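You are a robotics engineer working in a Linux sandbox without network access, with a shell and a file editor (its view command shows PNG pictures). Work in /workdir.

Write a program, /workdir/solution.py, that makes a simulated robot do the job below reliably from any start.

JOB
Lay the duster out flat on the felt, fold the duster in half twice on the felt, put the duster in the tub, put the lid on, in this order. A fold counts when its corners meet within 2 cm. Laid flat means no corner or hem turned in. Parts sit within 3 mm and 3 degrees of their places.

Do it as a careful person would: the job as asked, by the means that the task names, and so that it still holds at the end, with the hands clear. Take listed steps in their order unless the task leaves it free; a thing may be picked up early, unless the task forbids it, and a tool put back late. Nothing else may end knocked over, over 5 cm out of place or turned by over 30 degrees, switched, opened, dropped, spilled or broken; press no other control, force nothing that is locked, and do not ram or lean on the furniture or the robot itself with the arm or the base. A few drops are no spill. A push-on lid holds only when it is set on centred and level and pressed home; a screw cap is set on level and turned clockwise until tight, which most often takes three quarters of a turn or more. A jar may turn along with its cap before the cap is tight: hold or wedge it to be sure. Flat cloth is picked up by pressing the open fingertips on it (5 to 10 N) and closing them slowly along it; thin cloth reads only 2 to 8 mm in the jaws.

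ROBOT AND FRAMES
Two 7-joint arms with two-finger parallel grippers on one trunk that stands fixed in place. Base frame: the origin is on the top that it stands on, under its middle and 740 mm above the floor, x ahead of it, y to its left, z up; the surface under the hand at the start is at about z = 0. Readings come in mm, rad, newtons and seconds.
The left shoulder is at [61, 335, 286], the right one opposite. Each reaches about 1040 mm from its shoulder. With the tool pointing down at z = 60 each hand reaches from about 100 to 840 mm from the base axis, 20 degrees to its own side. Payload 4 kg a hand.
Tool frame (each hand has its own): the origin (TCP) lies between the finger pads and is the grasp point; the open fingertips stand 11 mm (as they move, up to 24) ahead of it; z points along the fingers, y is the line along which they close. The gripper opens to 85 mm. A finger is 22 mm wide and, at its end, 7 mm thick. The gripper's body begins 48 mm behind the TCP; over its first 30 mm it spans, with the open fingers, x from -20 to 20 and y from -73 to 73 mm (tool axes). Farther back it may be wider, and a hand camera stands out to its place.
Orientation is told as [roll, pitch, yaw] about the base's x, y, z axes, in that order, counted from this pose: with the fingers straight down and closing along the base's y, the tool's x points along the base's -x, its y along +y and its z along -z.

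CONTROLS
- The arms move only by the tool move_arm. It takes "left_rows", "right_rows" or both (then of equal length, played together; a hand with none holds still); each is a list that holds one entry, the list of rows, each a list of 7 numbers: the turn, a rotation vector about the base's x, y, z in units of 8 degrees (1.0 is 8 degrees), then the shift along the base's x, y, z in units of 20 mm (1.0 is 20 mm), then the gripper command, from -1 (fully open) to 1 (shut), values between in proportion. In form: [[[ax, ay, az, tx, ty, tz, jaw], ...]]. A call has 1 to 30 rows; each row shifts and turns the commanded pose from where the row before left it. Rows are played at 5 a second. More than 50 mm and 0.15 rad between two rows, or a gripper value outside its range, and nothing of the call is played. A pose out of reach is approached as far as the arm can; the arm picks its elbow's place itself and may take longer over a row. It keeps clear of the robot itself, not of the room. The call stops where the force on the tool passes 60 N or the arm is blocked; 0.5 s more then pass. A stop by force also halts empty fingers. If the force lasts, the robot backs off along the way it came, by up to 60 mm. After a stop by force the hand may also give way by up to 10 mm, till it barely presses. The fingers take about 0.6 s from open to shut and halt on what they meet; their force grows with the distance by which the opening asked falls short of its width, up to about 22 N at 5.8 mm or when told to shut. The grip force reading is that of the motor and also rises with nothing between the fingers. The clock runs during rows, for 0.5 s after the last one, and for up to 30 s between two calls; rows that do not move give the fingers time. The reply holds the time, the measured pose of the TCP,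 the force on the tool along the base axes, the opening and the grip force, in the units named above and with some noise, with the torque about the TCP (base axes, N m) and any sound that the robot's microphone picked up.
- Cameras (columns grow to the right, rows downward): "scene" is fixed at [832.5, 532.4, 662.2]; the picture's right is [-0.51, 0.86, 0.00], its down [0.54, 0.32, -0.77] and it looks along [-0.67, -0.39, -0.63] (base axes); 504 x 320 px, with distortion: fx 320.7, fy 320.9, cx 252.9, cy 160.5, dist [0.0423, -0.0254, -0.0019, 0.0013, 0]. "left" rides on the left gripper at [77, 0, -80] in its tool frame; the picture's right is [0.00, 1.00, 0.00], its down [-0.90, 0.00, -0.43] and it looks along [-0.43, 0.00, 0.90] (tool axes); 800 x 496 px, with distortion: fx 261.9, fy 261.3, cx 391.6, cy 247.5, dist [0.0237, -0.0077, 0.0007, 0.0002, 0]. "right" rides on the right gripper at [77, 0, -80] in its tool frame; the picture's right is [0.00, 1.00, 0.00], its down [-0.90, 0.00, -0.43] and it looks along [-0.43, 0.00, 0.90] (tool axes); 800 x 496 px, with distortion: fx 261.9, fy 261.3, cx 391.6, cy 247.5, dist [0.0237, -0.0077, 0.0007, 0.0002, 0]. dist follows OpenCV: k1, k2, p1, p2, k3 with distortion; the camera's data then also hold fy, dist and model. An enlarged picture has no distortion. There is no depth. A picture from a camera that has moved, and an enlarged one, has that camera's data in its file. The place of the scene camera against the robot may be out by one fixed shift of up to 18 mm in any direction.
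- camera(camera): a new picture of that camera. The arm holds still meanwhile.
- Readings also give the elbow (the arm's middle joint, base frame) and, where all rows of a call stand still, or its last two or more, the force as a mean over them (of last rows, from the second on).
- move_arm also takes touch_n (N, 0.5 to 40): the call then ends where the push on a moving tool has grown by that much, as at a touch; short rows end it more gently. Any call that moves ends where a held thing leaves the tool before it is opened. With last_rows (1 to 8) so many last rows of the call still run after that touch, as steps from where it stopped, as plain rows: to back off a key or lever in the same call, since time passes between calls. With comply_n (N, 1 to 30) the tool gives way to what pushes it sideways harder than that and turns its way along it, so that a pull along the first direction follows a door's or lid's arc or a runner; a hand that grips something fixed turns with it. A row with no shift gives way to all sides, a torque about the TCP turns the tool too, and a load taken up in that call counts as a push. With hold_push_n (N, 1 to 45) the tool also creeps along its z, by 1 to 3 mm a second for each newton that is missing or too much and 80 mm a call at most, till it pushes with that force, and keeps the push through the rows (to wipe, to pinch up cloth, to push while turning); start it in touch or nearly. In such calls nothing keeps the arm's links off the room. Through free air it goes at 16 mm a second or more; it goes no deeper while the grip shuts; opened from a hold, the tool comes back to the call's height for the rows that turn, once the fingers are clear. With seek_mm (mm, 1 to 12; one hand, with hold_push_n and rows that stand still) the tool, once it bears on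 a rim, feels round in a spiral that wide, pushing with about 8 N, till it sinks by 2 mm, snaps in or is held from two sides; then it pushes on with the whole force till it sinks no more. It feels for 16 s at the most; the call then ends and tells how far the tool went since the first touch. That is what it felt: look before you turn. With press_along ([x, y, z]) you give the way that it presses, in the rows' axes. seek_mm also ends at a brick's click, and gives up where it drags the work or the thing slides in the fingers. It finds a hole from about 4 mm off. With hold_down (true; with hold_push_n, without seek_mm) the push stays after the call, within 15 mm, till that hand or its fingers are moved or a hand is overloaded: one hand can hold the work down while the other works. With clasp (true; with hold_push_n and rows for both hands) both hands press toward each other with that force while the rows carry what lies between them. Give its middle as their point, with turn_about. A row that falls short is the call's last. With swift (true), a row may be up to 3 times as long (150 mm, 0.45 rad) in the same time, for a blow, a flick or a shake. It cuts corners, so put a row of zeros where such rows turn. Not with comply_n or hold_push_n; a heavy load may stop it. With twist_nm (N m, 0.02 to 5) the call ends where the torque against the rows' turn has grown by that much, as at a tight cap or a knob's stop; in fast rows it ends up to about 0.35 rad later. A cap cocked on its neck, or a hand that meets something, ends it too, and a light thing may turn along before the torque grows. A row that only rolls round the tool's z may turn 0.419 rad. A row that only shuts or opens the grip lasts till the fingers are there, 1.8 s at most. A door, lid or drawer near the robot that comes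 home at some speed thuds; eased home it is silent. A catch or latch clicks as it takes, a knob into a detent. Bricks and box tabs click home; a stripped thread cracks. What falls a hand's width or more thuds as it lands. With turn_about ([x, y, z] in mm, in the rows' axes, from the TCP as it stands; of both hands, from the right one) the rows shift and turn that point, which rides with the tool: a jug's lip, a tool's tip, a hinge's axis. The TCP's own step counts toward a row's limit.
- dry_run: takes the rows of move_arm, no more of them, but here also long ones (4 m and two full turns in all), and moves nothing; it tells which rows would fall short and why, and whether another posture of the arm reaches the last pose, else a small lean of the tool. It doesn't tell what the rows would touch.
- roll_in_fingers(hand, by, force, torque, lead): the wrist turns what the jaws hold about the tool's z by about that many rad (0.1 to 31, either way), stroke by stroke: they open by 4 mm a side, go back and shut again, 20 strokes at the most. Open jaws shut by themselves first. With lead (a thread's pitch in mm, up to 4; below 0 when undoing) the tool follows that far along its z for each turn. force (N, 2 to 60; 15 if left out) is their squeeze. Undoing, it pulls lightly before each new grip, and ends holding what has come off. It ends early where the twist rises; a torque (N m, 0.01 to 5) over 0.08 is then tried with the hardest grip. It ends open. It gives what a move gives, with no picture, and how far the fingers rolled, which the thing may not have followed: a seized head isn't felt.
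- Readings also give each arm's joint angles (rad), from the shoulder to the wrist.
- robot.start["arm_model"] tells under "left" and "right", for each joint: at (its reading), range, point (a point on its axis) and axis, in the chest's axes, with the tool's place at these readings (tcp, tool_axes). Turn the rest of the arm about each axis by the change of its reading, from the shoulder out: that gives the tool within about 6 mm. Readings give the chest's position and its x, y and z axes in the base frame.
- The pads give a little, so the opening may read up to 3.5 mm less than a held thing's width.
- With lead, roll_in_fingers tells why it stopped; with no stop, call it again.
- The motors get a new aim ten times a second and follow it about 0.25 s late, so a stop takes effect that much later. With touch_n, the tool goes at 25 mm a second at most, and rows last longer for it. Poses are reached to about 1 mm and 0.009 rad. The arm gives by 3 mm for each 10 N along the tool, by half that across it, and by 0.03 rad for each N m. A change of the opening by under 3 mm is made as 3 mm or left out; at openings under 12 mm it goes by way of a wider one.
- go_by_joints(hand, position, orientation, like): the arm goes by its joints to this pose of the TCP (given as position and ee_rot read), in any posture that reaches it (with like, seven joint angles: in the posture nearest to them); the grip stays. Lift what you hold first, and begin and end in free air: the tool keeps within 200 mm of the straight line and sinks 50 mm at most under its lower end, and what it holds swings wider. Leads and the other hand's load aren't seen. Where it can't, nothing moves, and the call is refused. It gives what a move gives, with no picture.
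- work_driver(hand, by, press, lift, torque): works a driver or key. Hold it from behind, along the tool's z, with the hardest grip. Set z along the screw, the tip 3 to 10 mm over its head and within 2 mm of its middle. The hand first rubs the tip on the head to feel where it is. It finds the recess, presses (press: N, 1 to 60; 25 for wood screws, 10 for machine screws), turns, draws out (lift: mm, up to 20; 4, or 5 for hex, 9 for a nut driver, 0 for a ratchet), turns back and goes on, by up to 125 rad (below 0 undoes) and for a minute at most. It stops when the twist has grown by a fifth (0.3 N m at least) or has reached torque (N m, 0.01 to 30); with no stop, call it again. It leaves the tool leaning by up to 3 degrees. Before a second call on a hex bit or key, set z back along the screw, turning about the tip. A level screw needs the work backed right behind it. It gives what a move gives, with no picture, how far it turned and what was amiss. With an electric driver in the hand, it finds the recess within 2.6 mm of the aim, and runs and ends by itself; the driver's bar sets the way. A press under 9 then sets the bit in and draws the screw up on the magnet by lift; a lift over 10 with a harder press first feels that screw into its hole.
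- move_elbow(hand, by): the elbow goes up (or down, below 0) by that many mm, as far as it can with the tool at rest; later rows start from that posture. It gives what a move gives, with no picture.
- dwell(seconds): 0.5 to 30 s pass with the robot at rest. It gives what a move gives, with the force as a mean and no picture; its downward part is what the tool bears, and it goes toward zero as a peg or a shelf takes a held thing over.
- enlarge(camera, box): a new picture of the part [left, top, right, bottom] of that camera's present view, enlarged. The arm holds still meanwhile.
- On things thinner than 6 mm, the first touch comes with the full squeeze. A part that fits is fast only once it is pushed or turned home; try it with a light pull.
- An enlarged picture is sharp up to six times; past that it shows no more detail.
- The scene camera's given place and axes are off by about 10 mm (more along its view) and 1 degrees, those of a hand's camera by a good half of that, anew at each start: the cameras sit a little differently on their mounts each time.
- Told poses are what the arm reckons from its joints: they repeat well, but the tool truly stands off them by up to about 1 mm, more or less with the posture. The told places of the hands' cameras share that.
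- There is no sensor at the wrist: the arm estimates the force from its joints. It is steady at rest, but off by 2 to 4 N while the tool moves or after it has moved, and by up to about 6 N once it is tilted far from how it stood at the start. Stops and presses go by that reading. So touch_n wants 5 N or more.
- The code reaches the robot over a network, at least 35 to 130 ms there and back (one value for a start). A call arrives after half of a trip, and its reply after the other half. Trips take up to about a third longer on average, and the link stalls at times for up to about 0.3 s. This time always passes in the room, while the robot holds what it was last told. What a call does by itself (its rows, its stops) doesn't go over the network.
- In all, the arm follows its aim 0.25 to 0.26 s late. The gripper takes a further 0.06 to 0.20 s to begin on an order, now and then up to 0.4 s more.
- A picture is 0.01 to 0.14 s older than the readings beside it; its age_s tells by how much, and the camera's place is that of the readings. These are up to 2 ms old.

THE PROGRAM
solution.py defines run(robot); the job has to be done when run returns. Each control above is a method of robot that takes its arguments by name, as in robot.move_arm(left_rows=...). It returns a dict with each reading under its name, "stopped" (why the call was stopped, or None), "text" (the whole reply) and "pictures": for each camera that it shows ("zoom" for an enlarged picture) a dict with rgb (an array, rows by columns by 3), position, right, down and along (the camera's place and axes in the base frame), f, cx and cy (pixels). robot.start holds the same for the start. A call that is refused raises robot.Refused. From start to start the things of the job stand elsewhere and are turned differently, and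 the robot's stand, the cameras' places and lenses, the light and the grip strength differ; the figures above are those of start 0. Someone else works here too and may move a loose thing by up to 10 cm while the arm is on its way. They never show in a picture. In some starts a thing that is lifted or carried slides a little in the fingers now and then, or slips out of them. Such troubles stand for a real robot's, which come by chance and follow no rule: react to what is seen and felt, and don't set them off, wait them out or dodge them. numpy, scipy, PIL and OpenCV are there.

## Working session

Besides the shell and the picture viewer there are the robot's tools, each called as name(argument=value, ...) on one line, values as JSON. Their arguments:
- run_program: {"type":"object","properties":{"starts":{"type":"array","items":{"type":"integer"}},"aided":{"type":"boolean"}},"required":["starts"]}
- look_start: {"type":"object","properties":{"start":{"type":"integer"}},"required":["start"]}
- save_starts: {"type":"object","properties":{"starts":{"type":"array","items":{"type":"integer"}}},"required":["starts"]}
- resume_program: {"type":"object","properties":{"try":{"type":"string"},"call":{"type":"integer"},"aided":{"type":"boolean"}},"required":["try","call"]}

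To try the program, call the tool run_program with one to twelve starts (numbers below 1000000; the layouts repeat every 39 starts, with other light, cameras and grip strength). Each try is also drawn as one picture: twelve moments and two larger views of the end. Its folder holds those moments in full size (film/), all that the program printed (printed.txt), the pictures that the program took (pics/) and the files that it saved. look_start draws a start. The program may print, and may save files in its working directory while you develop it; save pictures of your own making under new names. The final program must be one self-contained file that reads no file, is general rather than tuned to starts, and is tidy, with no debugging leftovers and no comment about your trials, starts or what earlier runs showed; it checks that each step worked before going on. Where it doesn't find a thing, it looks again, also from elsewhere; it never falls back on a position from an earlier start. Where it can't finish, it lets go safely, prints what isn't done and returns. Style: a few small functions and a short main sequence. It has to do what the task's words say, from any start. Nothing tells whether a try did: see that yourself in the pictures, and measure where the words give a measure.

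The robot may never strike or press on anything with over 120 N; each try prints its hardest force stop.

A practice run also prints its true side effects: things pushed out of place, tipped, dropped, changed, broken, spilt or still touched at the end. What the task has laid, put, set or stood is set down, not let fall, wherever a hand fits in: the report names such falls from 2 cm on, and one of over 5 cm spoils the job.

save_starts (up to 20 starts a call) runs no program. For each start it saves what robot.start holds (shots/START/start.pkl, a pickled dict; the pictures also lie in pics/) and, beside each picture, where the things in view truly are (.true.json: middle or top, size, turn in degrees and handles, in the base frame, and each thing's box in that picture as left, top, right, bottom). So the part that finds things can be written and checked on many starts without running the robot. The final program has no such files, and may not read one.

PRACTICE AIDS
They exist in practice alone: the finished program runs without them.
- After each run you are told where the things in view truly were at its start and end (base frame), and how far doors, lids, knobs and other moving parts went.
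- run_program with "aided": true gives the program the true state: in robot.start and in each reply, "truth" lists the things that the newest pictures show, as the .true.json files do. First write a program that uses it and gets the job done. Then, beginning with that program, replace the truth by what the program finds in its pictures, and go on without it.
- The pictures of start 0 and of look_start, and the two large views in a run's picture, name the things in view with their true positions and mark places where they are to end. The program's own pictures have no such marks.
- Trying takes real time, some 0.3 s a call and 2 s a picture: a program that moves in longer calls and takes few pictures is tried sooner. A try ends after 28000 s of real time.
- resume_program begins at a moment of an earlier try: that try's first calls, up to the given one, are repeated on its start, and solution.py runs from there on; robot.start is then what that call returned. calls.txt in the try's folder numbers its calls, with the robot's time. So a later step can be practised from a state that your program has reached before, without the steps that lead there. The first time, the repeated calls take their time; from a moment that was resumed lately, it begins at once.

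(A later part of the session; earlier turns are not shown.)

```bash
cd /workdir; for f in x1 x3 x5 x7 y1 y3 y5 h11; do echo "--- $f"; head -c 1500 dev/$f.py; done
```

```text
--- x1
class Strip:
    """frame of the folded strip: u along (the way it will be drawn), s toward the spine"""
    def __init__(S,b,ring,way,names,O=22-28j):
        S.b=b; S.O=O; q=hem_first(quad_of(ring),way); S.q=q
        S.s=1j*unit(q[1]-q[0]); S.hem=q[:2].mean(); S.spine=S.hem+S.s*along(q[2:].mean()-S.hem,S.s); S.names=list(names); S.c=(S.hem+S.spine)/2
    def plan(S,ins,want=None,spots=None):
        b=S.b; spots=spots or spots_for(b,HALF,HALF,lambda m,w:abs(np.angle((b.tub.at-m)/w))/4)
        cost,P,S.u,S.middle,S.way=fold_plans(b,[crease_grips(S.q,*ins)],spots,want)[0]
        S.H,S.P=list(P); S.setu(S.u); log('plan',round(cost,1),fmts(P),out=True); return touching(P)
    def setu(S,u):
        S.u=u; C=tc(S.b)@[1,1j,0]; S.top=along(C-S.c,S.u)<0; S.sg=np.sign(along(S.s,1j*S.u))
        S.N=[('T' if S.top[i] else 'B')+S.names[i] for i in range(4)]
    def st(S,t,pic=None,way=None,at=None):
        b=S.b; A=b.arms
        if pic: snap(b,t,*( (pic[0]+S.O,)+pic[1:]))
        else: b.robot.camera(camera='scene')
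        C=tc(b); Z=C@[1,1j,0]; Q=(Z-(Z.mean() if at is None else at))/(way or S.u)
        log(t,' '.join(f"{S.N[i]}({Q[i].real:.0f},{S.sg*Q[i].imag:.0f},z{C[i,2]:.0f})" for i in np.argsort(S.N)[::-1]),'adj',max(meet(b.robot)[:4]),'max',max(meet(b.robot)),[A.state[h+'_opening'] for h in (S.H,S.P)],out=True)
def hem_first(q,way): return np.roll(q,2) if along(q[:2].mean()-q.mean(),way)>0 else q
def land(b,P,F=8):
    A=b.arms; A.follow([{h:backed_off(p,22) for h,p in P.--- x3
class Strip:
    """frame of the folded strip: u along (the way it will be drawn), s toward the spine"""
    def __init__(S,b,ring,way,names,O=22-28j):
        S.b=b; S.O=O; q=hem_first(quad_of(ring),way); S.q=q
        S.s=1j*unit(q[1]-q[0]); S.hem=q[:2].mean(); S.spine=S.hem+S.s*along(q[2:].mean()-S.hem,S.s); S.names=list(names); S.c=(S.hem+S.spine)/2
    def plan(S,ins,want=None,spots=None):
        b=S.b; spots=spots or spots_for(b,HALF,HALF,lambda m,w:abs(np.angle((b.tub.at-m)/w))/4)
        cost,P,S.u,S.middle,S.way=fold_plans(b,[crease_grips(S.q,*ins)],spots,want)[0]
        S.H,S.P=list(P); S.setu(S.u); log('plan',round(cost,1),fmts(P),out=True); return touching(P)
    def setu(S,u):
        S.u=u; C=tc(S.b)@[1,1j,0]; S.top=along(C-S.c,S.u)<0; S.sg=np.sign(along(S.s,1j*S.u))
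        S.N=[('T' if S.top[i] else 'B')+S.names[i] for i in range(4)]
    def st(S,t,pic=None,way=None,at=None):
        b=S.b; A=b.arms
        if pic: snap(b,t,*( (pic[0]+S.O,)+pic[1:]))
        else: b.robot.camera(camera='scene')
        C=tc(b); Z=C@[1,1j,0]; Q=(Z-(Z.mean() if at is None else at))/(way or S.u)
        log(t,' '.join(f"{S.N[i]}({Q[i].real:.0f},{S.sg*Q[i].imag:.0f},z{C[i,2]:.0f})" for i in np.argsort(S.N)[::-1]),'adj',max(meet(b.robot)[:4]),'max',max(meet(b.robot)),[A.state[h+'_opening'] for h in (S.H,S.P)],out=True)
def hem_first(q,way): return np.roll(q,2) if along(q[:2].mean()-q.mean(),way)>0 else q
def land(b,P,F=8):
    A=b.arms; A.follow([{h:backed_off(p,22) for h,p in P.--- x5
class Strip:
    """frame of the folded strip: u along (the way it will be drawn), s toward the spine"""
    def __init__(S,b,ring,way,names,O=22-28j):
        S.b=b; S.O=O; q=hem_first(quad_of(ring),way); S.q=q
        S.s=1j*unit(q[1]-q[0]); S.hem=q[:2].mean(); S.spine=S.hem+S.s*along(q[2:].mean()-S.hem,S.s); S.names=list(names); S.c=(S.hem+S.spine)/2
    def plan(S,ins,want=None,spots=None):
        b=S.b; spots=spots or spots_for(b,HALF,HALF,lambda m,w:abs(np.angle((b.tub.at-m)/w))/4)
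        cost,P,S.u,S.middle,S.way=fold_plans(b,[crease_grips(S.q,*ins)],spots,want)[0]
        S.H,S.P=list(P); S.setu(S.u); log('plan',round(cost,1),fmts(P),out=True); return touching(P)
    def setu(S,u):
        S.u=u; C=tc(S.b)@[1,1j,0]; S.top=along(C-S.c,S.u)<0; S.sg=np.sign(along(S.s,1j*S.u))
        S.N=[('T' if S.top[i] else 'B')+S.names[i] for i in range(4)]
    def st(S,t,pic=None,way=None,at=None):
        b=S.b; A=b.arms
        if pic: snap(b,t,*( (pic[0]+S.O,)+pic[1:]))
        else: b.robot.camera(camera='scene')
        C=tc(b); Z=C@[1,1j,0]; Q=(Z-(Z.mean() if at is None else at))/(way or S.u)
        log(t,' '.join(f"{S.N[i]}({Q[i].real:.0f},{S.sg*Q[i].imag:.0f},z{C[i,2]:.0f})" for i in np.argsort(S.N)[::-1]),'adj',max(meet(b.robot)[:4]),'max',max(meet(b.robot)),[A.state[h+'_opening'] for h in (S.H,S.P)],out=True)
def hem_first(q,way): return np.roll(q,2) if along(q[:2].mean()-q.mean(),way)>0 else q
def land(b,P,F=8):
    A=b.arms; A.follow([{h:backed_off(p,22) for h,p in P.--- x7
def test(spy,b):
    restore(spy,b,0,0); ring=b.outline(); A=b.arms; O=22-28j; c=ring.mean()
    quad=facing(ring,np.exp(1j*np.radians(WAY))); ahead=-1j*unit(quad[1]-quad[0]); D,W=PR['D'],PR['D']+PR['out']
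    C=tc(b)@[1,1j,0]; sp=1j*ahead*np.sign(along(c-C.mean(),1j*ahead))
    _,P,way,lean=stowing_plan(b,Grip(quad[:2].mean()-ahead*(D-W/2)+sp*PR['side'],-ahead),TUB_LEANS); (h,p),=touching(P).items()
    def st(t,w,o,pic=None):
        if pic: snap(b,t,pic[0]+O,*pic[1:])
        else: b.robot.camera(camera='scene')
        C=tc(b); Z=C@[1,1j,0]; Q=(Z-o)/w
        log(t,' '.join(f"{N[i]}({Q[i].real:.0f},{Q[i].imag:.0f},z{C[i,2]:.0f})" for i in np.argsort(N)[::-1]),'max',max(meet(b.robot)),A.state[h+'_opening'],round(A.pose(h).z,1),A.state[h+'_contact_force'][2],np.round(np.array(A.state[h+'_ft_torque'][:2])@[1,1j]/w,2),out=True)
    T={h:p._replace(lean=p.lean-PR['tilt']*ahead)}; hover(b,T,[W],()); st('before',ahead,c)
    land(b,T); now=W; k=0
    for w,tl in PR['seq']:
        n=int((now-w)//4.5)+1; rows=[]; dt=np.degrees(tl)/8/n; ax=tilt(-ahead).as_rotvec()
        for x in [now]*(6 if now==W else 0): rows.append([0,0,0,0.006*(-1)**len(rows),0,0,1-2*x/OPEN])
        sh=-ahead*((now-w)/2*PR.get('creep',0.93)+24*tl)/n/20
        for x in np.linspace(now,w,n+1)[1:]: rows.append([*(ax*dt),sh.real,sh.imag,0,1-2*x/OPEN])
        for x in [w,w]: rows.append([0,0,0,0.006*(-1)**len(rows),0,0,1-2*x/OPEN])
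        A.play({h:rows},hold_push_n=PR['F']); A.jaws[h]=now=w; st(f'w{w}',ahead--- y1
def test(spy,b):
    restore(spy,b,0,0); O=22-28j; ring=b.outline(); plan_lays(b)
    stow(b,ring,np.exp(1j*np.radians(105))); ring=tub_contents(b); lies_neatly(b,ring)
    put_lid_on(b); log('done',spy.truth.get('tub lid'),spy.truth.get('tub'),out=True)
--- y3
def close(b,k,t,way=None,lean=0):
    at=tc(b)[k]@[1,1j,0]; v=b.look_down(at,60); b.robot.camera(camera='scene'); at=tc(b)[k]@[1,1j,0]
    h=min(HANDS,key=lambda h:abs(b.arms.pose(h).at-at)); v=b.picture(h); r=v.rays(np.array([at]),2)[0]; p=v.picture; u,w=p['cx']+p['f']*r[0]/r[2],p['cy']+p['f']*r[1]/r[2]; s=p['f']*55/r[2]
    own(b,h,f'{t}{k}',[int(max(0,u-s)),int(max(0,w-s*.75)),int(min(800,u+s)),int(min(496,w+s*.75))])
def test(spy,b):
    restore(spy,b,0,0); A=b.arms; ring=b.outline(); plan_lays(b); Z=tc(b)@[1,1j,0]; m=ring.mean(); O=22-28j
    q=quad_of(ring); a,c=[q[np.argmin(abs(q-Z[k]))] for k in (0,3)]; e=unit(c-a); ahead=1j*e*np.sign(along(a-m,1j*e))
    grips=[Grip(a+e*45-ahead*30,-ahead),Grip(c-e*45-ahead*30,-ahead)]
    cost,P=pinch_stances(b,grips)[0]; log(fmts(P),cost); hover(b,P,[46,46],()); pinch(b,P,7); H=A.poses(); mid=middle_of(H)
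    A.follow([carried(H,mid,0,100),carried(H,m,0,300),carried(H,m+ahead*70,0,320)],25); b.robot.camera(camera='scene'); log(tc(b).tolist(),out=True)
    for k in (1,3): C=tc(b)[k]; snap(b,f'hang{k}',C[0]+1j*C[1]+O,170,C[2])
    A.follow([carried(H,m-ahead*s,0,z) for s,z in ((-70,265),(-10,235),(70,135),(160,30),(175,12))],25); A.set_jaws(HANDS,30); A.follow([raised(A.poses(),80)])
    ring=b.outline(); log(tc(b).tolist(),spy.n,out=True)
    for k in (1,3): close(b,k,'flipped')
--- y5
def close(b,k,t,h):
    v=b.picture(h); at=tc(b)[k]@[1,1j,0]; r=v.rays(np.array([at]),2)[0]; p=v.picture; u,w=p['cx']+p['f']*r[0]/r[2],p['cy']+p['f']*r[1]/r[2]; s=p['f']*60/r[2]
    own(b,h,f'{t}_{k}',[int(max(0,u-s)),int(max(0,w-s*.75)),int(min(800,u+s)),int(min(496,w+s*.75))])
    C=tc(b); log(t,k,'z',C[k,2],'sides',[round(np.linalg.norm(C[k]-C[(k+j)%4])) for j in (1,3,2)],out=True)
def test(spy,b):
    restore(spy,b,0,0); A=b.arms; ring=b.outline(); k=PR['k']; Z=tc(b)@[1,1j,0]; q=quad_of(ring); c=q[np.argmin(abs(q-Z[k]))]; u=unit(ring.mean()-c)
    cost,P=min((stances(b,{h:Pose(at,0,wound(h,at,np.angle(u*t)),0j) for h,at,t in zip(hs,(c+u*60,c+u*230),ts)}) for hs in permutations(HANDS) for ts in product((1j,-1j),QUARTERS)),key=cost_of)
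    h,g=P; p=P[h]; log(cost,fmts(P),out=True); hover(b,P,[0,0],())
    def show(t): A.follow([{h:p._replace(z=60,at=c+u*15+30*np.exp(1j*p.yaw))}],25); close(b,k,t,h)
    show('before'); A.follow([{g:backed_off(P[g],16)}]); A.feel([{g:P[g]}],5,6); A.play({g:[[0]*6+[1]]*4},hold_push_n=10,hold_down=True)
    for a,e,F,t in OPS:
        s=p._replace(at=c+u*a); A.follow([{h:backed_off(s,30)},{h:backed_off(s,14)}],25); A.feel([{h:s}],5,5); A.rub({h:-u*(a-e)},0,F,2)
        if t: A.state=spy.dwell(seconds=t)
        log(' F',A.state[h+'_contact_force'][2],A.state[g+'_contact_force'][2],out=True); A.follow([raised(A.poses([h]),40)],25); show(f'{a}to{e}F{F}t{t}')
    A.state=spy.dwell(seconds=10); close(b,k,'later',h)
--- h11
def fold_x(b,ring,creases,spots,PR,tag):
    A=b.arms; O=PR.get('O',22-28j); PITCH[0]=PR['pitch']
    plans=fold_plans(b,creases,spots,PR.get('want'))
    cost,P,ahead,middle,way=plans[0]
    P={h:p._replace(at=p.at-ahead*PR['bias']) for h,p in touching(P).items()}
    path=fold_path(P,ahead,middle,way)
    log(tag,round(cost,1),fmts(P),'->',fmts(path[-1]),out=True)
    C=tc(b)@[1,1j,0]; top=along(C-middle_of(P),ahead)<0
    def st(t,way,pic=None):
        if pic and tag=='B': snap(b,tag+t,*pic)
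        else: b.robot.camera(camera='scene')
        C=tc(b); Z=C@[1,1j,0]; Q=(Z-Z.mean())/way
        if t in('taut','before') or tag=='A' and t!='free': return
        log(tag,t,' '.join(f"{'T' if top[i] else 'B'}{NAME[i]}({Q[i].real:.0f},{Q[i].imag:.0f},z{C[i,2]:.0f})" for i in sorted(range(4),key=lambda i:(not top[i],NAME[i]))),'meet',meet(b.robot)[:4],max(meet(b.robot)),[A.state[h+'_opening'] for h in HANDS],out=True)
    st('before',ahead)
    for k,ws in enumerate(PR['w']):
        if k: A.set_jaws(HANDS,14); A.follow([{h:backed_off(p,12) for h,p in P.items()}],10)
        A.jaws.update(zip(P,ws))
        if k: A.play({h:[[0]*6+[1-2*A.jaws[h]/OPEN]]*2 for h in P})
        else: b.go({h:backed_off(p,70) for h,p in P.items()},path); A.follow([{h:backed_off(p,22) for h,p in P.items()}],20)
        A.feel([{h:backed_off(p,1) for h,p in P.items()}],5,8)
        A.rub({h:0 for h in P},0,PR['F'],6); st('pinched',ahead)
        if k<len(PR['w'])-1: own(b,list(P)[0],'first',(310,200,470
```

```bash
cd /workdir; cat dev/common.py; for f in e12 e14 e15 e16 e17 e19; do echo "--- $f"; head -c 2700 dev/$f.py; done
```

```text
def meet(spy):
    d=spy.truth.get('duster')
    if d: C=np.array(d['own_corners']); return [round(np.linalg.norm(C[i]-C[j])) for i,j in ((0,1),(1,2),(2,3),(3,0),(0,2),(1,3))]
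K=[0]
def snap(b,tag,at,size=330,z=20):
    p=b.robot.start.get('pictures',{}).get('scene') or SCENE.get('p') or SCENE.setdefault('p',b.robot.camera(camera='scene')['pictures']['scene'])
    d=xyz(at,z)-p['position']; r=d@p['along']; u=p['cx']+p['f']*(d@p['right'])/r; v=p['cy']+p['f']*(d@p['down'])/r; h=p['f']*size/r/2
    im=b.robot.enlarge(camera='scene',box=[int(max(0,u-h)),int(max(0,v-h*.66)),int(min(504,u+h)),int(min(320,v+h*.66))])['pictures']['zoom']['rgb']
    K[0]+=1; cv2.imwrite(f'x{K[0]:02d}_{tag}.png',np.asarray(im)[...,::-1])
SCENE={}
def rel(b,way,tag):
    """true corners in the frame of the way, from the hands' middle"""
    d=b.robot.truth.get('duster'); C=np.array(d['own_corners']); P=(C[:,0]+1j*C[:,1]); m=P.mean(); Q=(P-m)/way
    log(tag,'along',np.round(Q.real).astype(int).tolist(),'across',np.round(Q.imag).astype(int).tolist(),'z',C[:,2].astype(int).tolist(),'max',max(meet(b.robot)),out=True)
def tc(b): return np.array(b.robot.truth['duster']['own_corners'])
def own(b,hand,tag,box=(330,215,450,325)):
    im=b.robot.enlarge(camera=hand,box=list(box))['pictures']['zoom']['rgb']; K[0]+=1
    im=np.clip(255*(np.asarray(im)/255.)**0.6,0,255).astype(np.uint8); cv2.imwrite(f'x{K[0]:02d}_{tag}.png',im[...,::-1])
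def land(b,P,F=8):
    A=b.arms; A.follow([{h:backed_off(p,22) for h,p in P.items()}],20); A.feel([{h:backed_off(p,1) for h,p in P.items()}],5,F)
--- e12
def end_grips(quad,d,side):
    """both ends of the first side; the fingers close square to it"""
    e=unit(quad[1]-quad[0]); inward=1j*e
    return [Grip(quad[0]+side*e+d*inward,inward),Grip(quad[1]-side*e+d*inward,inward)]
def end_path(held,ahead,middle,way,reach):
    X=middle+way*HALF/2; turn=np.angle(way/ahead); L=292-reach
    start,above=middle_of(held),X+way*45
    rise=[carried(held,start+(above-start)*sh,turn*sh,z) for sh,z in ((0,0.45*L),(0.3,L),(0.65,L+35))]
    return rise+[carried(held,X+way*s,turn,z) for s,z in ((45,L+35),(35,L-5),(-45,L-40),(-125,L-110),(-150,L-140))]
def end_plans(b,sides,spots,reach):
    plans,limit=[],OUT
    holds=[(held,-g[0].inward) for g in sides for held in holds_of(g) if steady_stances(b,[held],OUT)[0]<OUT]
    for (sc,middle,way),(held,ahead) in product(spots,holds):
        if sc<limit and along(way,ahead)>-0.5:
            p=end_path(held,ahead,middle,way,reach); turn=np.angle(way/ahead)
            cost,poses=steady_stances(b,[held,carried(held,middle+way*(HALF/2-reach),turn,0),p[3],p[-1]],limit-sc)
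            cost+=sc+abs(turn)/2+abs(middle_of(p[3])-middle_of(held))/400
            if cost<limit: plans.append((cost,poses,ahead,middle,way)); limit=min(limit,cost+1.5)
    return sorted(plans,key=cost_of)
def fold_c(b,ring,quads,spots,PR,tag):
    A=b.arms; O=22-28j; W=PR['w']; reach=PR['d']+W/2-2
    cost,P,ahead,middle,way=end_plans(b,[end_grips(q,PR['d'],PR['side']) for q in quads],spots,reach)[0]
    P=touching(P); path=end_path(P,ahead,middle,way,reach)
    log(tag,round(cost,1),fmts(P),'->',fmts(path[-1]),out=True)
    C0=tc(b)@[1,1j,0]; top=along(C0-C0.mean(),ahead)>0
    def st(t,way,pic=None):
        if pic: snap(b,tag+t,*pic)
        else: b.robot.camera(camera='scene')
        C=tc(b); Z=C@[1,1j,0]; Q=(Z-middle_of(A.poses()) if t not in('before','free') else Z-Z.mean())/way
        log(tag,t,' '.join(f"{'T' if top[i] else 'B'}{NAME[i]}({Q[i].real:.0f},{Q[i].imag:.0f},z{C[i,2]:.0f})" for i in sorted(range(4),key=lambda i:(not top[i],NAME[i]))),'meet',meet(b.robot)[:4],max(meet(b.robot)),[A.state[h+'_opening'] for h in HANDS],out=True)
    st('before',ahead)
    P0=P
    for shift in (0,6,-4):
        P={h:p._replace(at=p.at-ahead*shift) for h,p in P0.items()}
        pinch(b,P,W,{h:-ahead*(W/2-2) for h in P},path); st('pinched',ahead)
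        h=min(P,key=lambda h:abs(C0-P[h].at).min())
        if tag=='A' or A.state[h+'_opening']<6: break
        wipe_off(b,W+6); st('undone',ahead)
    reach+=shift
    held={h:p._replace(at=A.pose(h).at) for h,p in P.items()}
    path=end_path(held,ahead,middle,way,reach)
    A.follow(path[:4],30); st('hang',way,(middle_of(A.poses())+O,450,130))
    A.follow(pat--- e14
def turn_plans(b,quads,PR):
    W=PR['w']; plans=[]
    for q in quads:
        e=unit(q[1]-q[0]); inward=1j*e; d=PR['out']+W/2
        grips=[Grip(q[0]+PR['side']*e+d*inward,inward),Grip(q[1]-PR['side']*e+d*inward,inward)]
        f=unit(q[2]-q[3]); reach=PR['out']+W-2-PR['over']
        ends=[q[3]+PR['side']*f-reach*1j*f,q[2]-PR['side']*f-reach*1j*f]
        for held in holds_of(grips):
            last={h:p._replace(at=at,yaw=p.yaw+np.angle(f/e)) for (h,p),at in zip(held.items(),ends)}
            cost,P=steady_stances(b,[held,last],OUT)
            if P: plans.append((cost,touching(P),touching({h:p._replace(lean=P[h].lean) for h,p in last.items()}),inward))
    return sorted(plans,key=cost_of)
def fold_t(b,ring,quads,PR,tag):
    A=b.arms; O=PR.get("O",0); W=PR['w']
    cost,P,E,way=turn_plans(b,quads,PR)[0]
    log(tag,round(cost,1),fmts(P),'->',fmts(E),out=True)
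    C0=tc(b)@[1,1j,0]; top=along(C0-C0.mean(),way)<0; B0=C0[~top].mean(); mid=B0-way*74
    def st(t,pic=None):
        if pic: snap(b,tag+t,*pic)
        else: b.robot.camera(camera='scene')
        C=tc(b); Z=C@[1,1j,0]; Q=(Z-B0)/way
        log(tag,t,' '.join(f"{'T' if top[i] else 'B'}{NAME[i]}({Q[i].real:.0f},{Q[i].imag:.0f},z{C[i,2]:.0f})" for i in sorted(range(4),key=lambda i:(not top[i],NAME[i]))),'meet',meet(b.robot)[:4],max(meet(b.robot)),[A.state[h+'_opening'] for h in HANDS],out=True)
    st('before')
    pinch(b,P,W,{h:way*(W/2-2) for h in P},[E]); st('pinched')
    H=A.poses()
    path=[{h:between(H[h],E[h],sh)._replace(z=z) for h in P} for sh,z in PR['arc']]
    A.follow(path[:len(path)//2+1],18); st('over',(middle_of(A.poses())+O,350,40))
    A.follow(path[len(path)//2+1:],18); st('down',(mid+O,300,10))
    A.set_jaws(HANDS,PR['open']); A.follow([raised(A.poses(),45)],15); st('free',(mid+O,300,10))
    for k,(back,wide,F) in enumerate(PR['wipes']):
        A.set_jaws(HANDS,12); Q={h:p._replace(at=p.at-way*back) for h,p in E.items()}
        A.follow([raised(Q,45),raised(Q,20)],20); A.feel([raised(Q,0)],5,6)
        A.rub({h:way*(wide-12)/2 for h in P},wide,F,3); A.follow([raised(A.poses(),45)],15); st(f'wiped{k}',(mid+O,300,10))
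    b.duster=mid; ring=b.outline()
    for i in range(4): NAME[i]='o' if top[i] else 'i'
    return way,ring
NAME=['']*4
def test(spy,b):
    restore(spy,b,0,0); ring=b.outline()
    quad=quad_of(ring)
    if P1:
        way,ring=fold_t(b,ring,[np.roll(quad,k) for k in range(4)],P1,'A'); quad=quad_of(ring)
    else: NAME[:]=NM
    if P2: way,ring=fold_t(b,ring,[np.roll(quad,k) for k in (1,3)],P2,'B')
ARC=((0.02,25),(0.2,70),(0.5,92),(0.8,70),(0.96,28),(1,9))
--- e15
def rubx(A,h,opening,force,settle,step):
    count=int(abs(A.jaws[h]-opening)//step)+1
    widths=np.r_[[A.jaws[h]]*settle,np.linspace(A.jaws[h],opening,count+1)[1:],[opening]*2]
    A.jaws[h]=opening; A.play({h:[[0,0,0,0.006*(-1)**k,0,0,1-2*w/OPEN] for k,w in enumerate(widths)]},hold_push_n=force)
def test(spy,b):
    restore(spy,b,0,0); ring=b.outline(); A=b.arms; h='left'
    for k,(pos,W,F,step,side,lean) in enumerate(VAR):
        spy.camera(camera='scene'); C=tc(b)@[1,1j,0]; m=C.mean(); way=unit(C[2]+C[3]-C[0]-C[1]); w=-1j*way; w=w if along(ring.mean()-m,w)>0 else -w
        def spans():
            spy.camera(camera='scene'); Z=along(tc(b)@[1,1j,0],way); return np.array([Z[3]-Z[0],Z[2]-Z[1]])
        s0=spans()
        p=Pose(m+w*side+pos*way,0,wound(h,m,np.angle(w)),lean*w); A.jaws[h]=W; b.go({h:backed_off(p,50)})
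        A.follow([{h:backed_off(p,22)}],20); A.feel([{h:backed_off(p,1)}],5,8); t=spy.t
        rubx(A,h,0,F,6,step); s1=spans(); o=A.state[h+'_opening']; f=A.state[h+'_contact_force'][2]; z=A.pose(h).z; t=spy.t-t
        A.follow([{h:p._replace(z=40)}],10); o2=A.state[h+'_opening']
        A.follow([{h:p._replace(z=8)}],10); A.feel([{h:backed_off(p,1)}],5,8); rubx(A,h,W+10,F,3,step); A.follow([{h:p._replace(z=40)}],20)
        log((pos,W,F,step,side,lean),'from',np.round(s0),'uptake',np.round(s0-s1),'open',o,o2,'f',f,'z',round(z,1),'t',round(t,1),out=True)
--- e16
def turn_holds(q,PR):
    """q: hem first. yields (held, last, creeps, u)"""
    for H0,S0,H1,S1 in ((q[0],q[3],q[1],q[2]),(q[1],q[2],q[0],q[3])):
        u=unit(H1-H0); s=1j*u*np.sign(along(S0-H0,1j*u)); mirror=lambda v: v-2*u*along(v,u)
        spec=[]
        for tip,to,sg,(ang,D,W,side,yawed,splay) in ((H0,H1,1,PR['hem']),(S0,S1,-1,PR['spine'])):
            g=u*np.cos(ang)+sg*s*np.sin(ang); off=sg*s*side
            spec.append((tip+off+g*(D-W/2),g,to+mirror(off+g*(D-2))+u*PR['over'],yawed*np.angle(-mirror(g)/g),sg*s*splay+g*PR.get('tilt',0.04),W,sg*s))
        for hands,sides in product(permutations(HANDS),product((1j,-1j),repeat=2)):
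            held={h:Pose(at,0,wound(h,at,np.angle(g*sd)),lean) for h,sd,(at,g,end,dy,lean,W,o) in zip(hands,sides,spec)}
            last={h:Pose(end,0,held[h].yaw+dy,o*PR.get('splay',0.2)-u*PR['pitch']) for h,(at,g,end,dy,lean,W,o) in zip(hands,spec)}
            yield held,last,{h:(g,W) for h,(at,g,end,dy,lean,W,o) in zip(hands,spec)},u
def turn_plans(b,q,PR,limit=OUT):
    plans=[]
    for held,last,gs,u in turn_holds(q,PR):
        cost,P=steady_stances(b,[held,last,{h:between(held[h],last[h],0.5)._replace(z=90,lean=last[h].lean) for h in held}],limit)
        if P:
            E={h:p._replace(lean=p.lean+(P[h].lean-held[h].lean)*np.exp(1j*(p.yaw-held[h].yaw))) for h,p in last.items()}
            plans.append((cost,touching(P),E,gs,u)); limit=min(limit,cost+0.5)
    return sorted(plans,key=cost_of)
def strip(m,w): return m+w*np.array([-74+148j,-74-148j,74-148j,74+148j])
def turn_cost(b,m,w,PR):
    p=turn_plans(b,strip(m,w),PR); return p[0][0] if p else OUT
def fold_t(b,ring,way,PR,tag='B'):
    A=b.arms; O=PR.get("O",22-28j); q=hem_first(quad_of(ring),way)
    cost,P,E,gs,u=turn_plans(b,q,PR)[0]; hem,spine=P
    log(tag,round(cost,1),fmts(P),'->',fmts(E),out=True)
    C0=tc(b)@[1,1j,0]; top=along(C0-C0.mean(),u)<0; B0=C0[~top].mean(); mid=B0-u*74+way*74; sg=np.sign(along(way,1j*u))
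    def st(t,pic=None):
        if pic: snap(b,tag+t,*pic)
        else: b.robot.camera(camera='scene')
        C=tc(b); Z=C@[1,1j,0]; Q=(Z-B0)/u
        log(tag,t,' '.join(f"{'T' if top[i] else 'B'}{NAME[i]}({Q[i].real:.0f},{sg*Q[i].imag:.0f},z{C[i,2]:.0f})" for i in sorted(range(4),key=lambda i:(not top[i],NAME[i]))),'max',max(meet(b.robot)),[A.state[h+'_opening'] for h in P],out=True)
    st('before')
    A.jaws.update({h:W for h,(g,W) in gs.items()})
    b.go({h:backed_off(p,70) for h,p in P.items()}); A.follow([{h:backed_off(p,22) for h,p in P.items()}],20)
    A.feel([{h:backed_off(p,1) for h,p in P.items()}],5,8)
    A.rub({h:g*(W/2-2) for h,(g,W) in gs.items()},0,PR['F'],6); st('pinched')
    H=A.poses()
    path=[{h:between--- e17
def frame_of(b,ring,way):
    """closed corner, way to the crease, way to the spine"""
    C=tc(b)@[1,1j,0]; q=quad_of(ring); k=np.argmax(abs(q-C.mean())); O=q[k]
    e=[unit(O-q[k-1]),unit(O-q[(k+1)%4])]; e.sort(key=lambda v:-along(v,way))
    sg=np.sign(along(e[1],1j*e[0])); u=unit(e[0]+e[1]/(1j*sg))
    return O,u,1j*sg*u
def show(b,tag,O,u,s,pic=None):
    if pic is not None: snap(b,tag,O-(u+s)*95+pic,230,10)
    else: b.robot.camera(camera='scene')
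    C=tc(b); Z=O-C@[1,1j,0]
    log(tag,' '.join(f"{N2[i]}({along(Z[i],u):.0f},{along(Z[i],s):.0f},z{C[i,2]:.0f})" for i in np.argsort(N2)),'max',max(meet(b.robot)),out=True)
    return Z
def push(b,h,end,way,run,F,wide,mode,hover=0):
    A=b.arms; front=11 if mode=='side' else 7+wide/2
    ax=way if mode=='side' else 1j*way
    cost,p=min([b.stance(h,Pose(end-way*front,0,wound(h,end,np.angle(ax*k)),0j),[0j]) for k in (1,-1)],key=lambda e:e[0]+abs(e[1].yaw-A.pose(h).yaw)/5)
    a=p._replace(at=p.at-way*run); A.jaws[h]=wide
    b.travel({h:backed_off(a,50)}); A.follow([{h:backed_off(a,14)}],20); A.feel([{h:backed_off(a,-3)}],5,5)
    n=int(run/4)+1; sh=way*run/n/20; j=1-2*wide/OPEN
    A.play({h:[[0,0,0,0,0,0,j]]*2+[[0,0,0,sh.real,sh.imag,0,j]]*n+[[0,0,0,0,0,0,j]]*2},hold_push_n=F)
    return p
def pin(b,h,at,F):
    A=b.arms; A.jaws[h]=0
    cost,p=min([b.stance(h,Pose(at,0,wound(h,at,y),0j)) for y in np.arange(8)*np.pi/4],key=lambda e:e[0]+abs(e[1].yaw-A.pose(h).yaw)/5)
    b.go({h:backed_off(p,50)}); A.follow([{h:backed_off(p,20)}],20); A.feel([{h:backed_off(p,-2)}],5,F)
N2=['']*4
def test(spy,b):
    restore(spy,b,0,0); ring=b.outline(); A=b.arms
    if P2:
        way=WAY; NAME[:]=NM; N1=list(NM)
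        way,ring=fold_x(b,ring,[crease_grips(hem_first(quad_of(ring),way),*P2['ins'])],spots_for(b,HALF,HALF,lambda m,w:abs(np.angle((b.tub.at-m)/w))/4),P2,'B')
        N2[:]=[('T' if NAME[i]=='o' else 'B')+N1[i] for i in range(4)]; log('WAY',np.degrees(np.angle(way)),N2,spy.n,out=True)
    else: way=WAY; N2[:]=NM
    O,u,s=frame_of(b,ring,way); Z=show(b,'laid',O,u,s,J['O'])
    h=J['hand']
    if J['pin']: pin(b,OTHER[h],O-(u+s)*J['pin'],8)
    for k,(d,e) in enumerate(((u,s),(s,u))*J['rounds']):
        lo,hi=along(Z,d).min(),along(Z,d).max()
        if hi-lo<8: continue
        far=np.argmax(along(Z,d))
        p=push(b,h,O-d*(lo+J['short'])-e*(along(Z[far],e)-J['in']),d,hi-lo-J['short']+10,J['F'],J['wide'],J['mode'])
        show(b,f'push{k}',O,u,s,J['O'] if k==0 else None)
        A.follow([{h:p._replace(at=p.at-d*4,z=8)},{h:p._replace(at=p.at-d*6,z=50)}],12); Z=show(b,f'left{k}',O,u,s)
    A.follow([raised(A.poses(),50)],20); show(b,'end',O,u,s,J['O'])
--- e19
def end_grips(quad,d,side):
    """both ends of the first side; the fingers close square to it"""
    e=unit(quad[1]-quad[0]); inward=1j*e
    return [Grip(quad[0]+side*e+d*inward,inward),Grip(quad[1]-side*e+d*inward,inward)]
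def end_path(held,ahead,middle,way,reach):
    X=middle+way*HALF/2; turn=np.angle(way/ahead); L=292-reach
    start,above=middle_of(held),X+way*45
    rise=[carried(held,start+(above-start)*sh,turn*sh,z) for sh,z in ((0,0.45*L),(0.3,L),(0.65,L+35))]
    return rise+[carried(held,X+way*s,turn,z) for s,z in ((45,L+35),(35,L-5),(-45,L-40),(-125,L-110),(-150,L-140))]
def end_plans(b,sides,spots,reach):
    plans,limit=[],OUT
    holds=[(held,-g[0].inward) for g in sides for held in holds_of(g) if steady_stances(b,[held],OUT)[0]<OUT]
    for (sc,middle,way),(held,ahead) in product(spots,holds):
        if sc<limit and along(way,ahead)>-0.5:
            p=end_path(held,ahead,middle,way,reach); turn=np.angle(way/ahead)
            cost,poses=steady_stances(b,[held,carried(held,middle+way*(HALF/2-reach),turn,0),p[3],p[-1]],limit-sc)
            cost+=sc+abs(turn)/2+abs(middle_of(p[3])-middle_of(held))/400
            if cost<limit: plans.append((cost,poses,ahead,middle,way)); limit=min(limit,cost+1.5)
    return sorted(plans,key=cost_of)
def fold_z(b,ring,quads,spots,PR,tag='B'):
    A=b.arms; O=PR.get('O',22-28j); D=PR['D']; W=D+PR['out']; reach=D-2
    cost,P,ahead,middle,way=end_plans(b,[end_grips(q,D-W/2,PR['side']) for q in quads],spots,reach)[0]
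    P={h:p._replace(lean=p.lean-ahead*PR['tilt']) for h,p in touching(P).items()}; path=end_path(P,ahead,middle,way,reach)
    log(tag,round(cost,1),fmts(P),'->',fmts(path[-1]),out=True)
    C0=tc(b)@[1,1j,0]; top=along(C0-C0.mean(),ahead)>0
    hem=min(P,key=lambda h:abs(C0-P[h].at).min()); sg=np.sign(along(P[OTHER[hem]].at-P[hem].at,1j*ahead))
    def st(t,way,pic=None):
        if pic: snap(b,tag+t,*pic)
        else: b.robot.camera(camera='scene')
        C=tc(b); Z=C@[1,1j,0]; Q=(Z-(A.pose(hem).at if t in('pinched','hang','half','down') else Z[~top].mean()))/way
        log(tag,t,' '.join(f"{'T' if top[i] else 'B'}{NAME[i]}({Q[i].real:.0f},{sg*Q[i].imag:.0f},z{C[i,2]:.0f})" for i in sorted(range(4),key=lambda i:(not top[i],NAME[i]))),'max',max(meet(b.robot)),[A.state[h+'_opening'] for h in (hem,OTHER[hem])],out=True)
    st('before',ahead)
    pinch(b,P,W,PR['F'],{h:-ahead*(W/2-2) for h in P},path); st('pinched',ahead)
    held={h:p._replace(at=A.pose(h).at,lean=p.lean+ahead*PR['tilt']) for h,p in P.items()}
    path=end_path(held,ahead,middle,way,reach)
    A.follow(path[:4],30); st('hang',way,(middle_of(A.poses())+O,450,130))
    A.follow(path[4:],22); st('half',way,(middle+O,350,30))
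```

```bash
cd /workdir; ls -ltr --time-style=+%H:%M runs | awk '{print $6,$7}' | sed -n '2,400p' | awk '$1>="22:00" || $1<"00:10"' | head -70 | tr '\n' ';'; echo; cat dev/e20.py | head -c 2500
```

```text
22:11 044_start2;22:14 045_start2;22:17 046_start2;22:27 047_start9;22:33 048_start2;22:40 049_start2;22:42 050_start2;22:44 051_start2;22:47 052_start2;22:51 053_start2;22:56 054_start9;23:00 055_start9;23:04 056_start9;23:15 057_start2;23:19 058_start2;23:24 059_start2;23:27 060_start2;23:31 061_start2;23:37 062_start2;23:42 063_start2;23:47 064_start2;23:50 065_start2;23:56 066_start2;23:58 067_start2;00:02 068_start2;00:09 069_start2;
def fold_a(b,ring,way,spots,PR,tag='B'):
    A=b.arms; O=PR.get('O',22-28j); q=hem_first(quad_of(ring),way); D=PR['D']; W=D+PR['out']; WS=PR['ws']
    s=1j*unit(q[1]-q[0]); start=q[:2].mean(); depth=along(q[2:].mean()-start,s); plans=[]; limit=OUT
    for ahead,hands,sides in product((1j*s,-1j*s),permutations(HANDS),product((1j,-1j),repeat=2)):
        hem,spine=hands; a=start+s*(D-2)-ahead*PR['bias']; c=start+s*(depth-6)
        held={hem:Pose(a,0,wound(hem,a,np.angle(s*sides[0])),0j),spine:Pose(c,0,wound(spine,c,np.angle(ahead*sides[1])),-s*PR['splay'])}
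        if steady_stances(b,[held],OUT)[0]>=OUT: continue
        for sc,middle,w in spots:
            if sc<limit and along(w,ahead)>0.8:
                cost,P=fold_cost(b,held,ahead,middle,w,limit-sc)
                if sc+cost<limit: plans.append((sc+cost,P,ahead,middle,w)); limit=sc+cost+0.3
    cost,P,ahead,middle,way=min(plans,key=cost_of); hem,spine=P; P=touching(P)
    log(tag,round(cost,1),fmts(P),out=True)
    if not hasattr(b.robot,'truth'): return
    C=tc(b)@[1,1j,0]; top=along(C-middle_of(P),ahead)<0; sg=np.sign(along(s,1j*ahead))
    def st(t,way,pic=None):
        if pic: snap(b,tag+t,*pic)
        else: b.robot.camera(camera='scene')
        C=tc(b); Z=C@[1,1j,0]; Q=(Z-Z.mean())/way
        log(tag,t,' '.join(f"{'T' if top[i] else 'B'}{NAME[i]}({Q[i].real:.0f},{sg*Q[i].imag:.0f},z{C[i,2]:.0f})" for i in sorted(range(4),key=lambda i:(not top[i],NAME[i]))),'max',max(meet(b.robot)),[A.state[h+'_opening'] for h in P],out=True)
    G={hem:P[hem]._replace(at=P[hem].at-s*(W/2-2),lean=P[hem].lean+s*PR['tilt']),spine:P[spine]}
    A.jaws.update({hem:W,spine:WS}); b.go({h:backed_off(p,70) for h,p in G.items()}); A.follow([{h:backed_off(p,22) for h,p in G.items()}],20)
    A.feel([{h:backed_off(p,1) for h,p in G.items()}],5,8); A.rub({hem:s*(W/2-2),spine:0},0,PR['F'],6); st('pinched',ahead)
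    path=fold_path({h:p._replace(at=A.pose(h).at) for h,p in P.items()},ahead,middle,way)
    path=[{hem:p[hem]._replace(z=p[hem].z+PR['up']*min(1,p[hem].z/100)),spine:p[spine]} for p in path]
    A.follow(path[:4],25); st('hang',way,(middle_of(A.poses())+O,400,110))
    A.follow(path[4:],20); st('taut',way,(middle+O,300,10))
    A.set_jaws(HANDS,26); A.follow([raised(A.poses(),70)],25); b.duster=middle; ring=b.outline(); st('free',way,(ring.mean()+O,260,10))
def test(spy,b):
    restore(spy,b,0,0); ring=b.outline(); NAME[:]=NM
    fold_a(b,ring,WAY,spots_for(b,HALF,HALF,lambda m,w:0),P2)
NAME=['']*4
```

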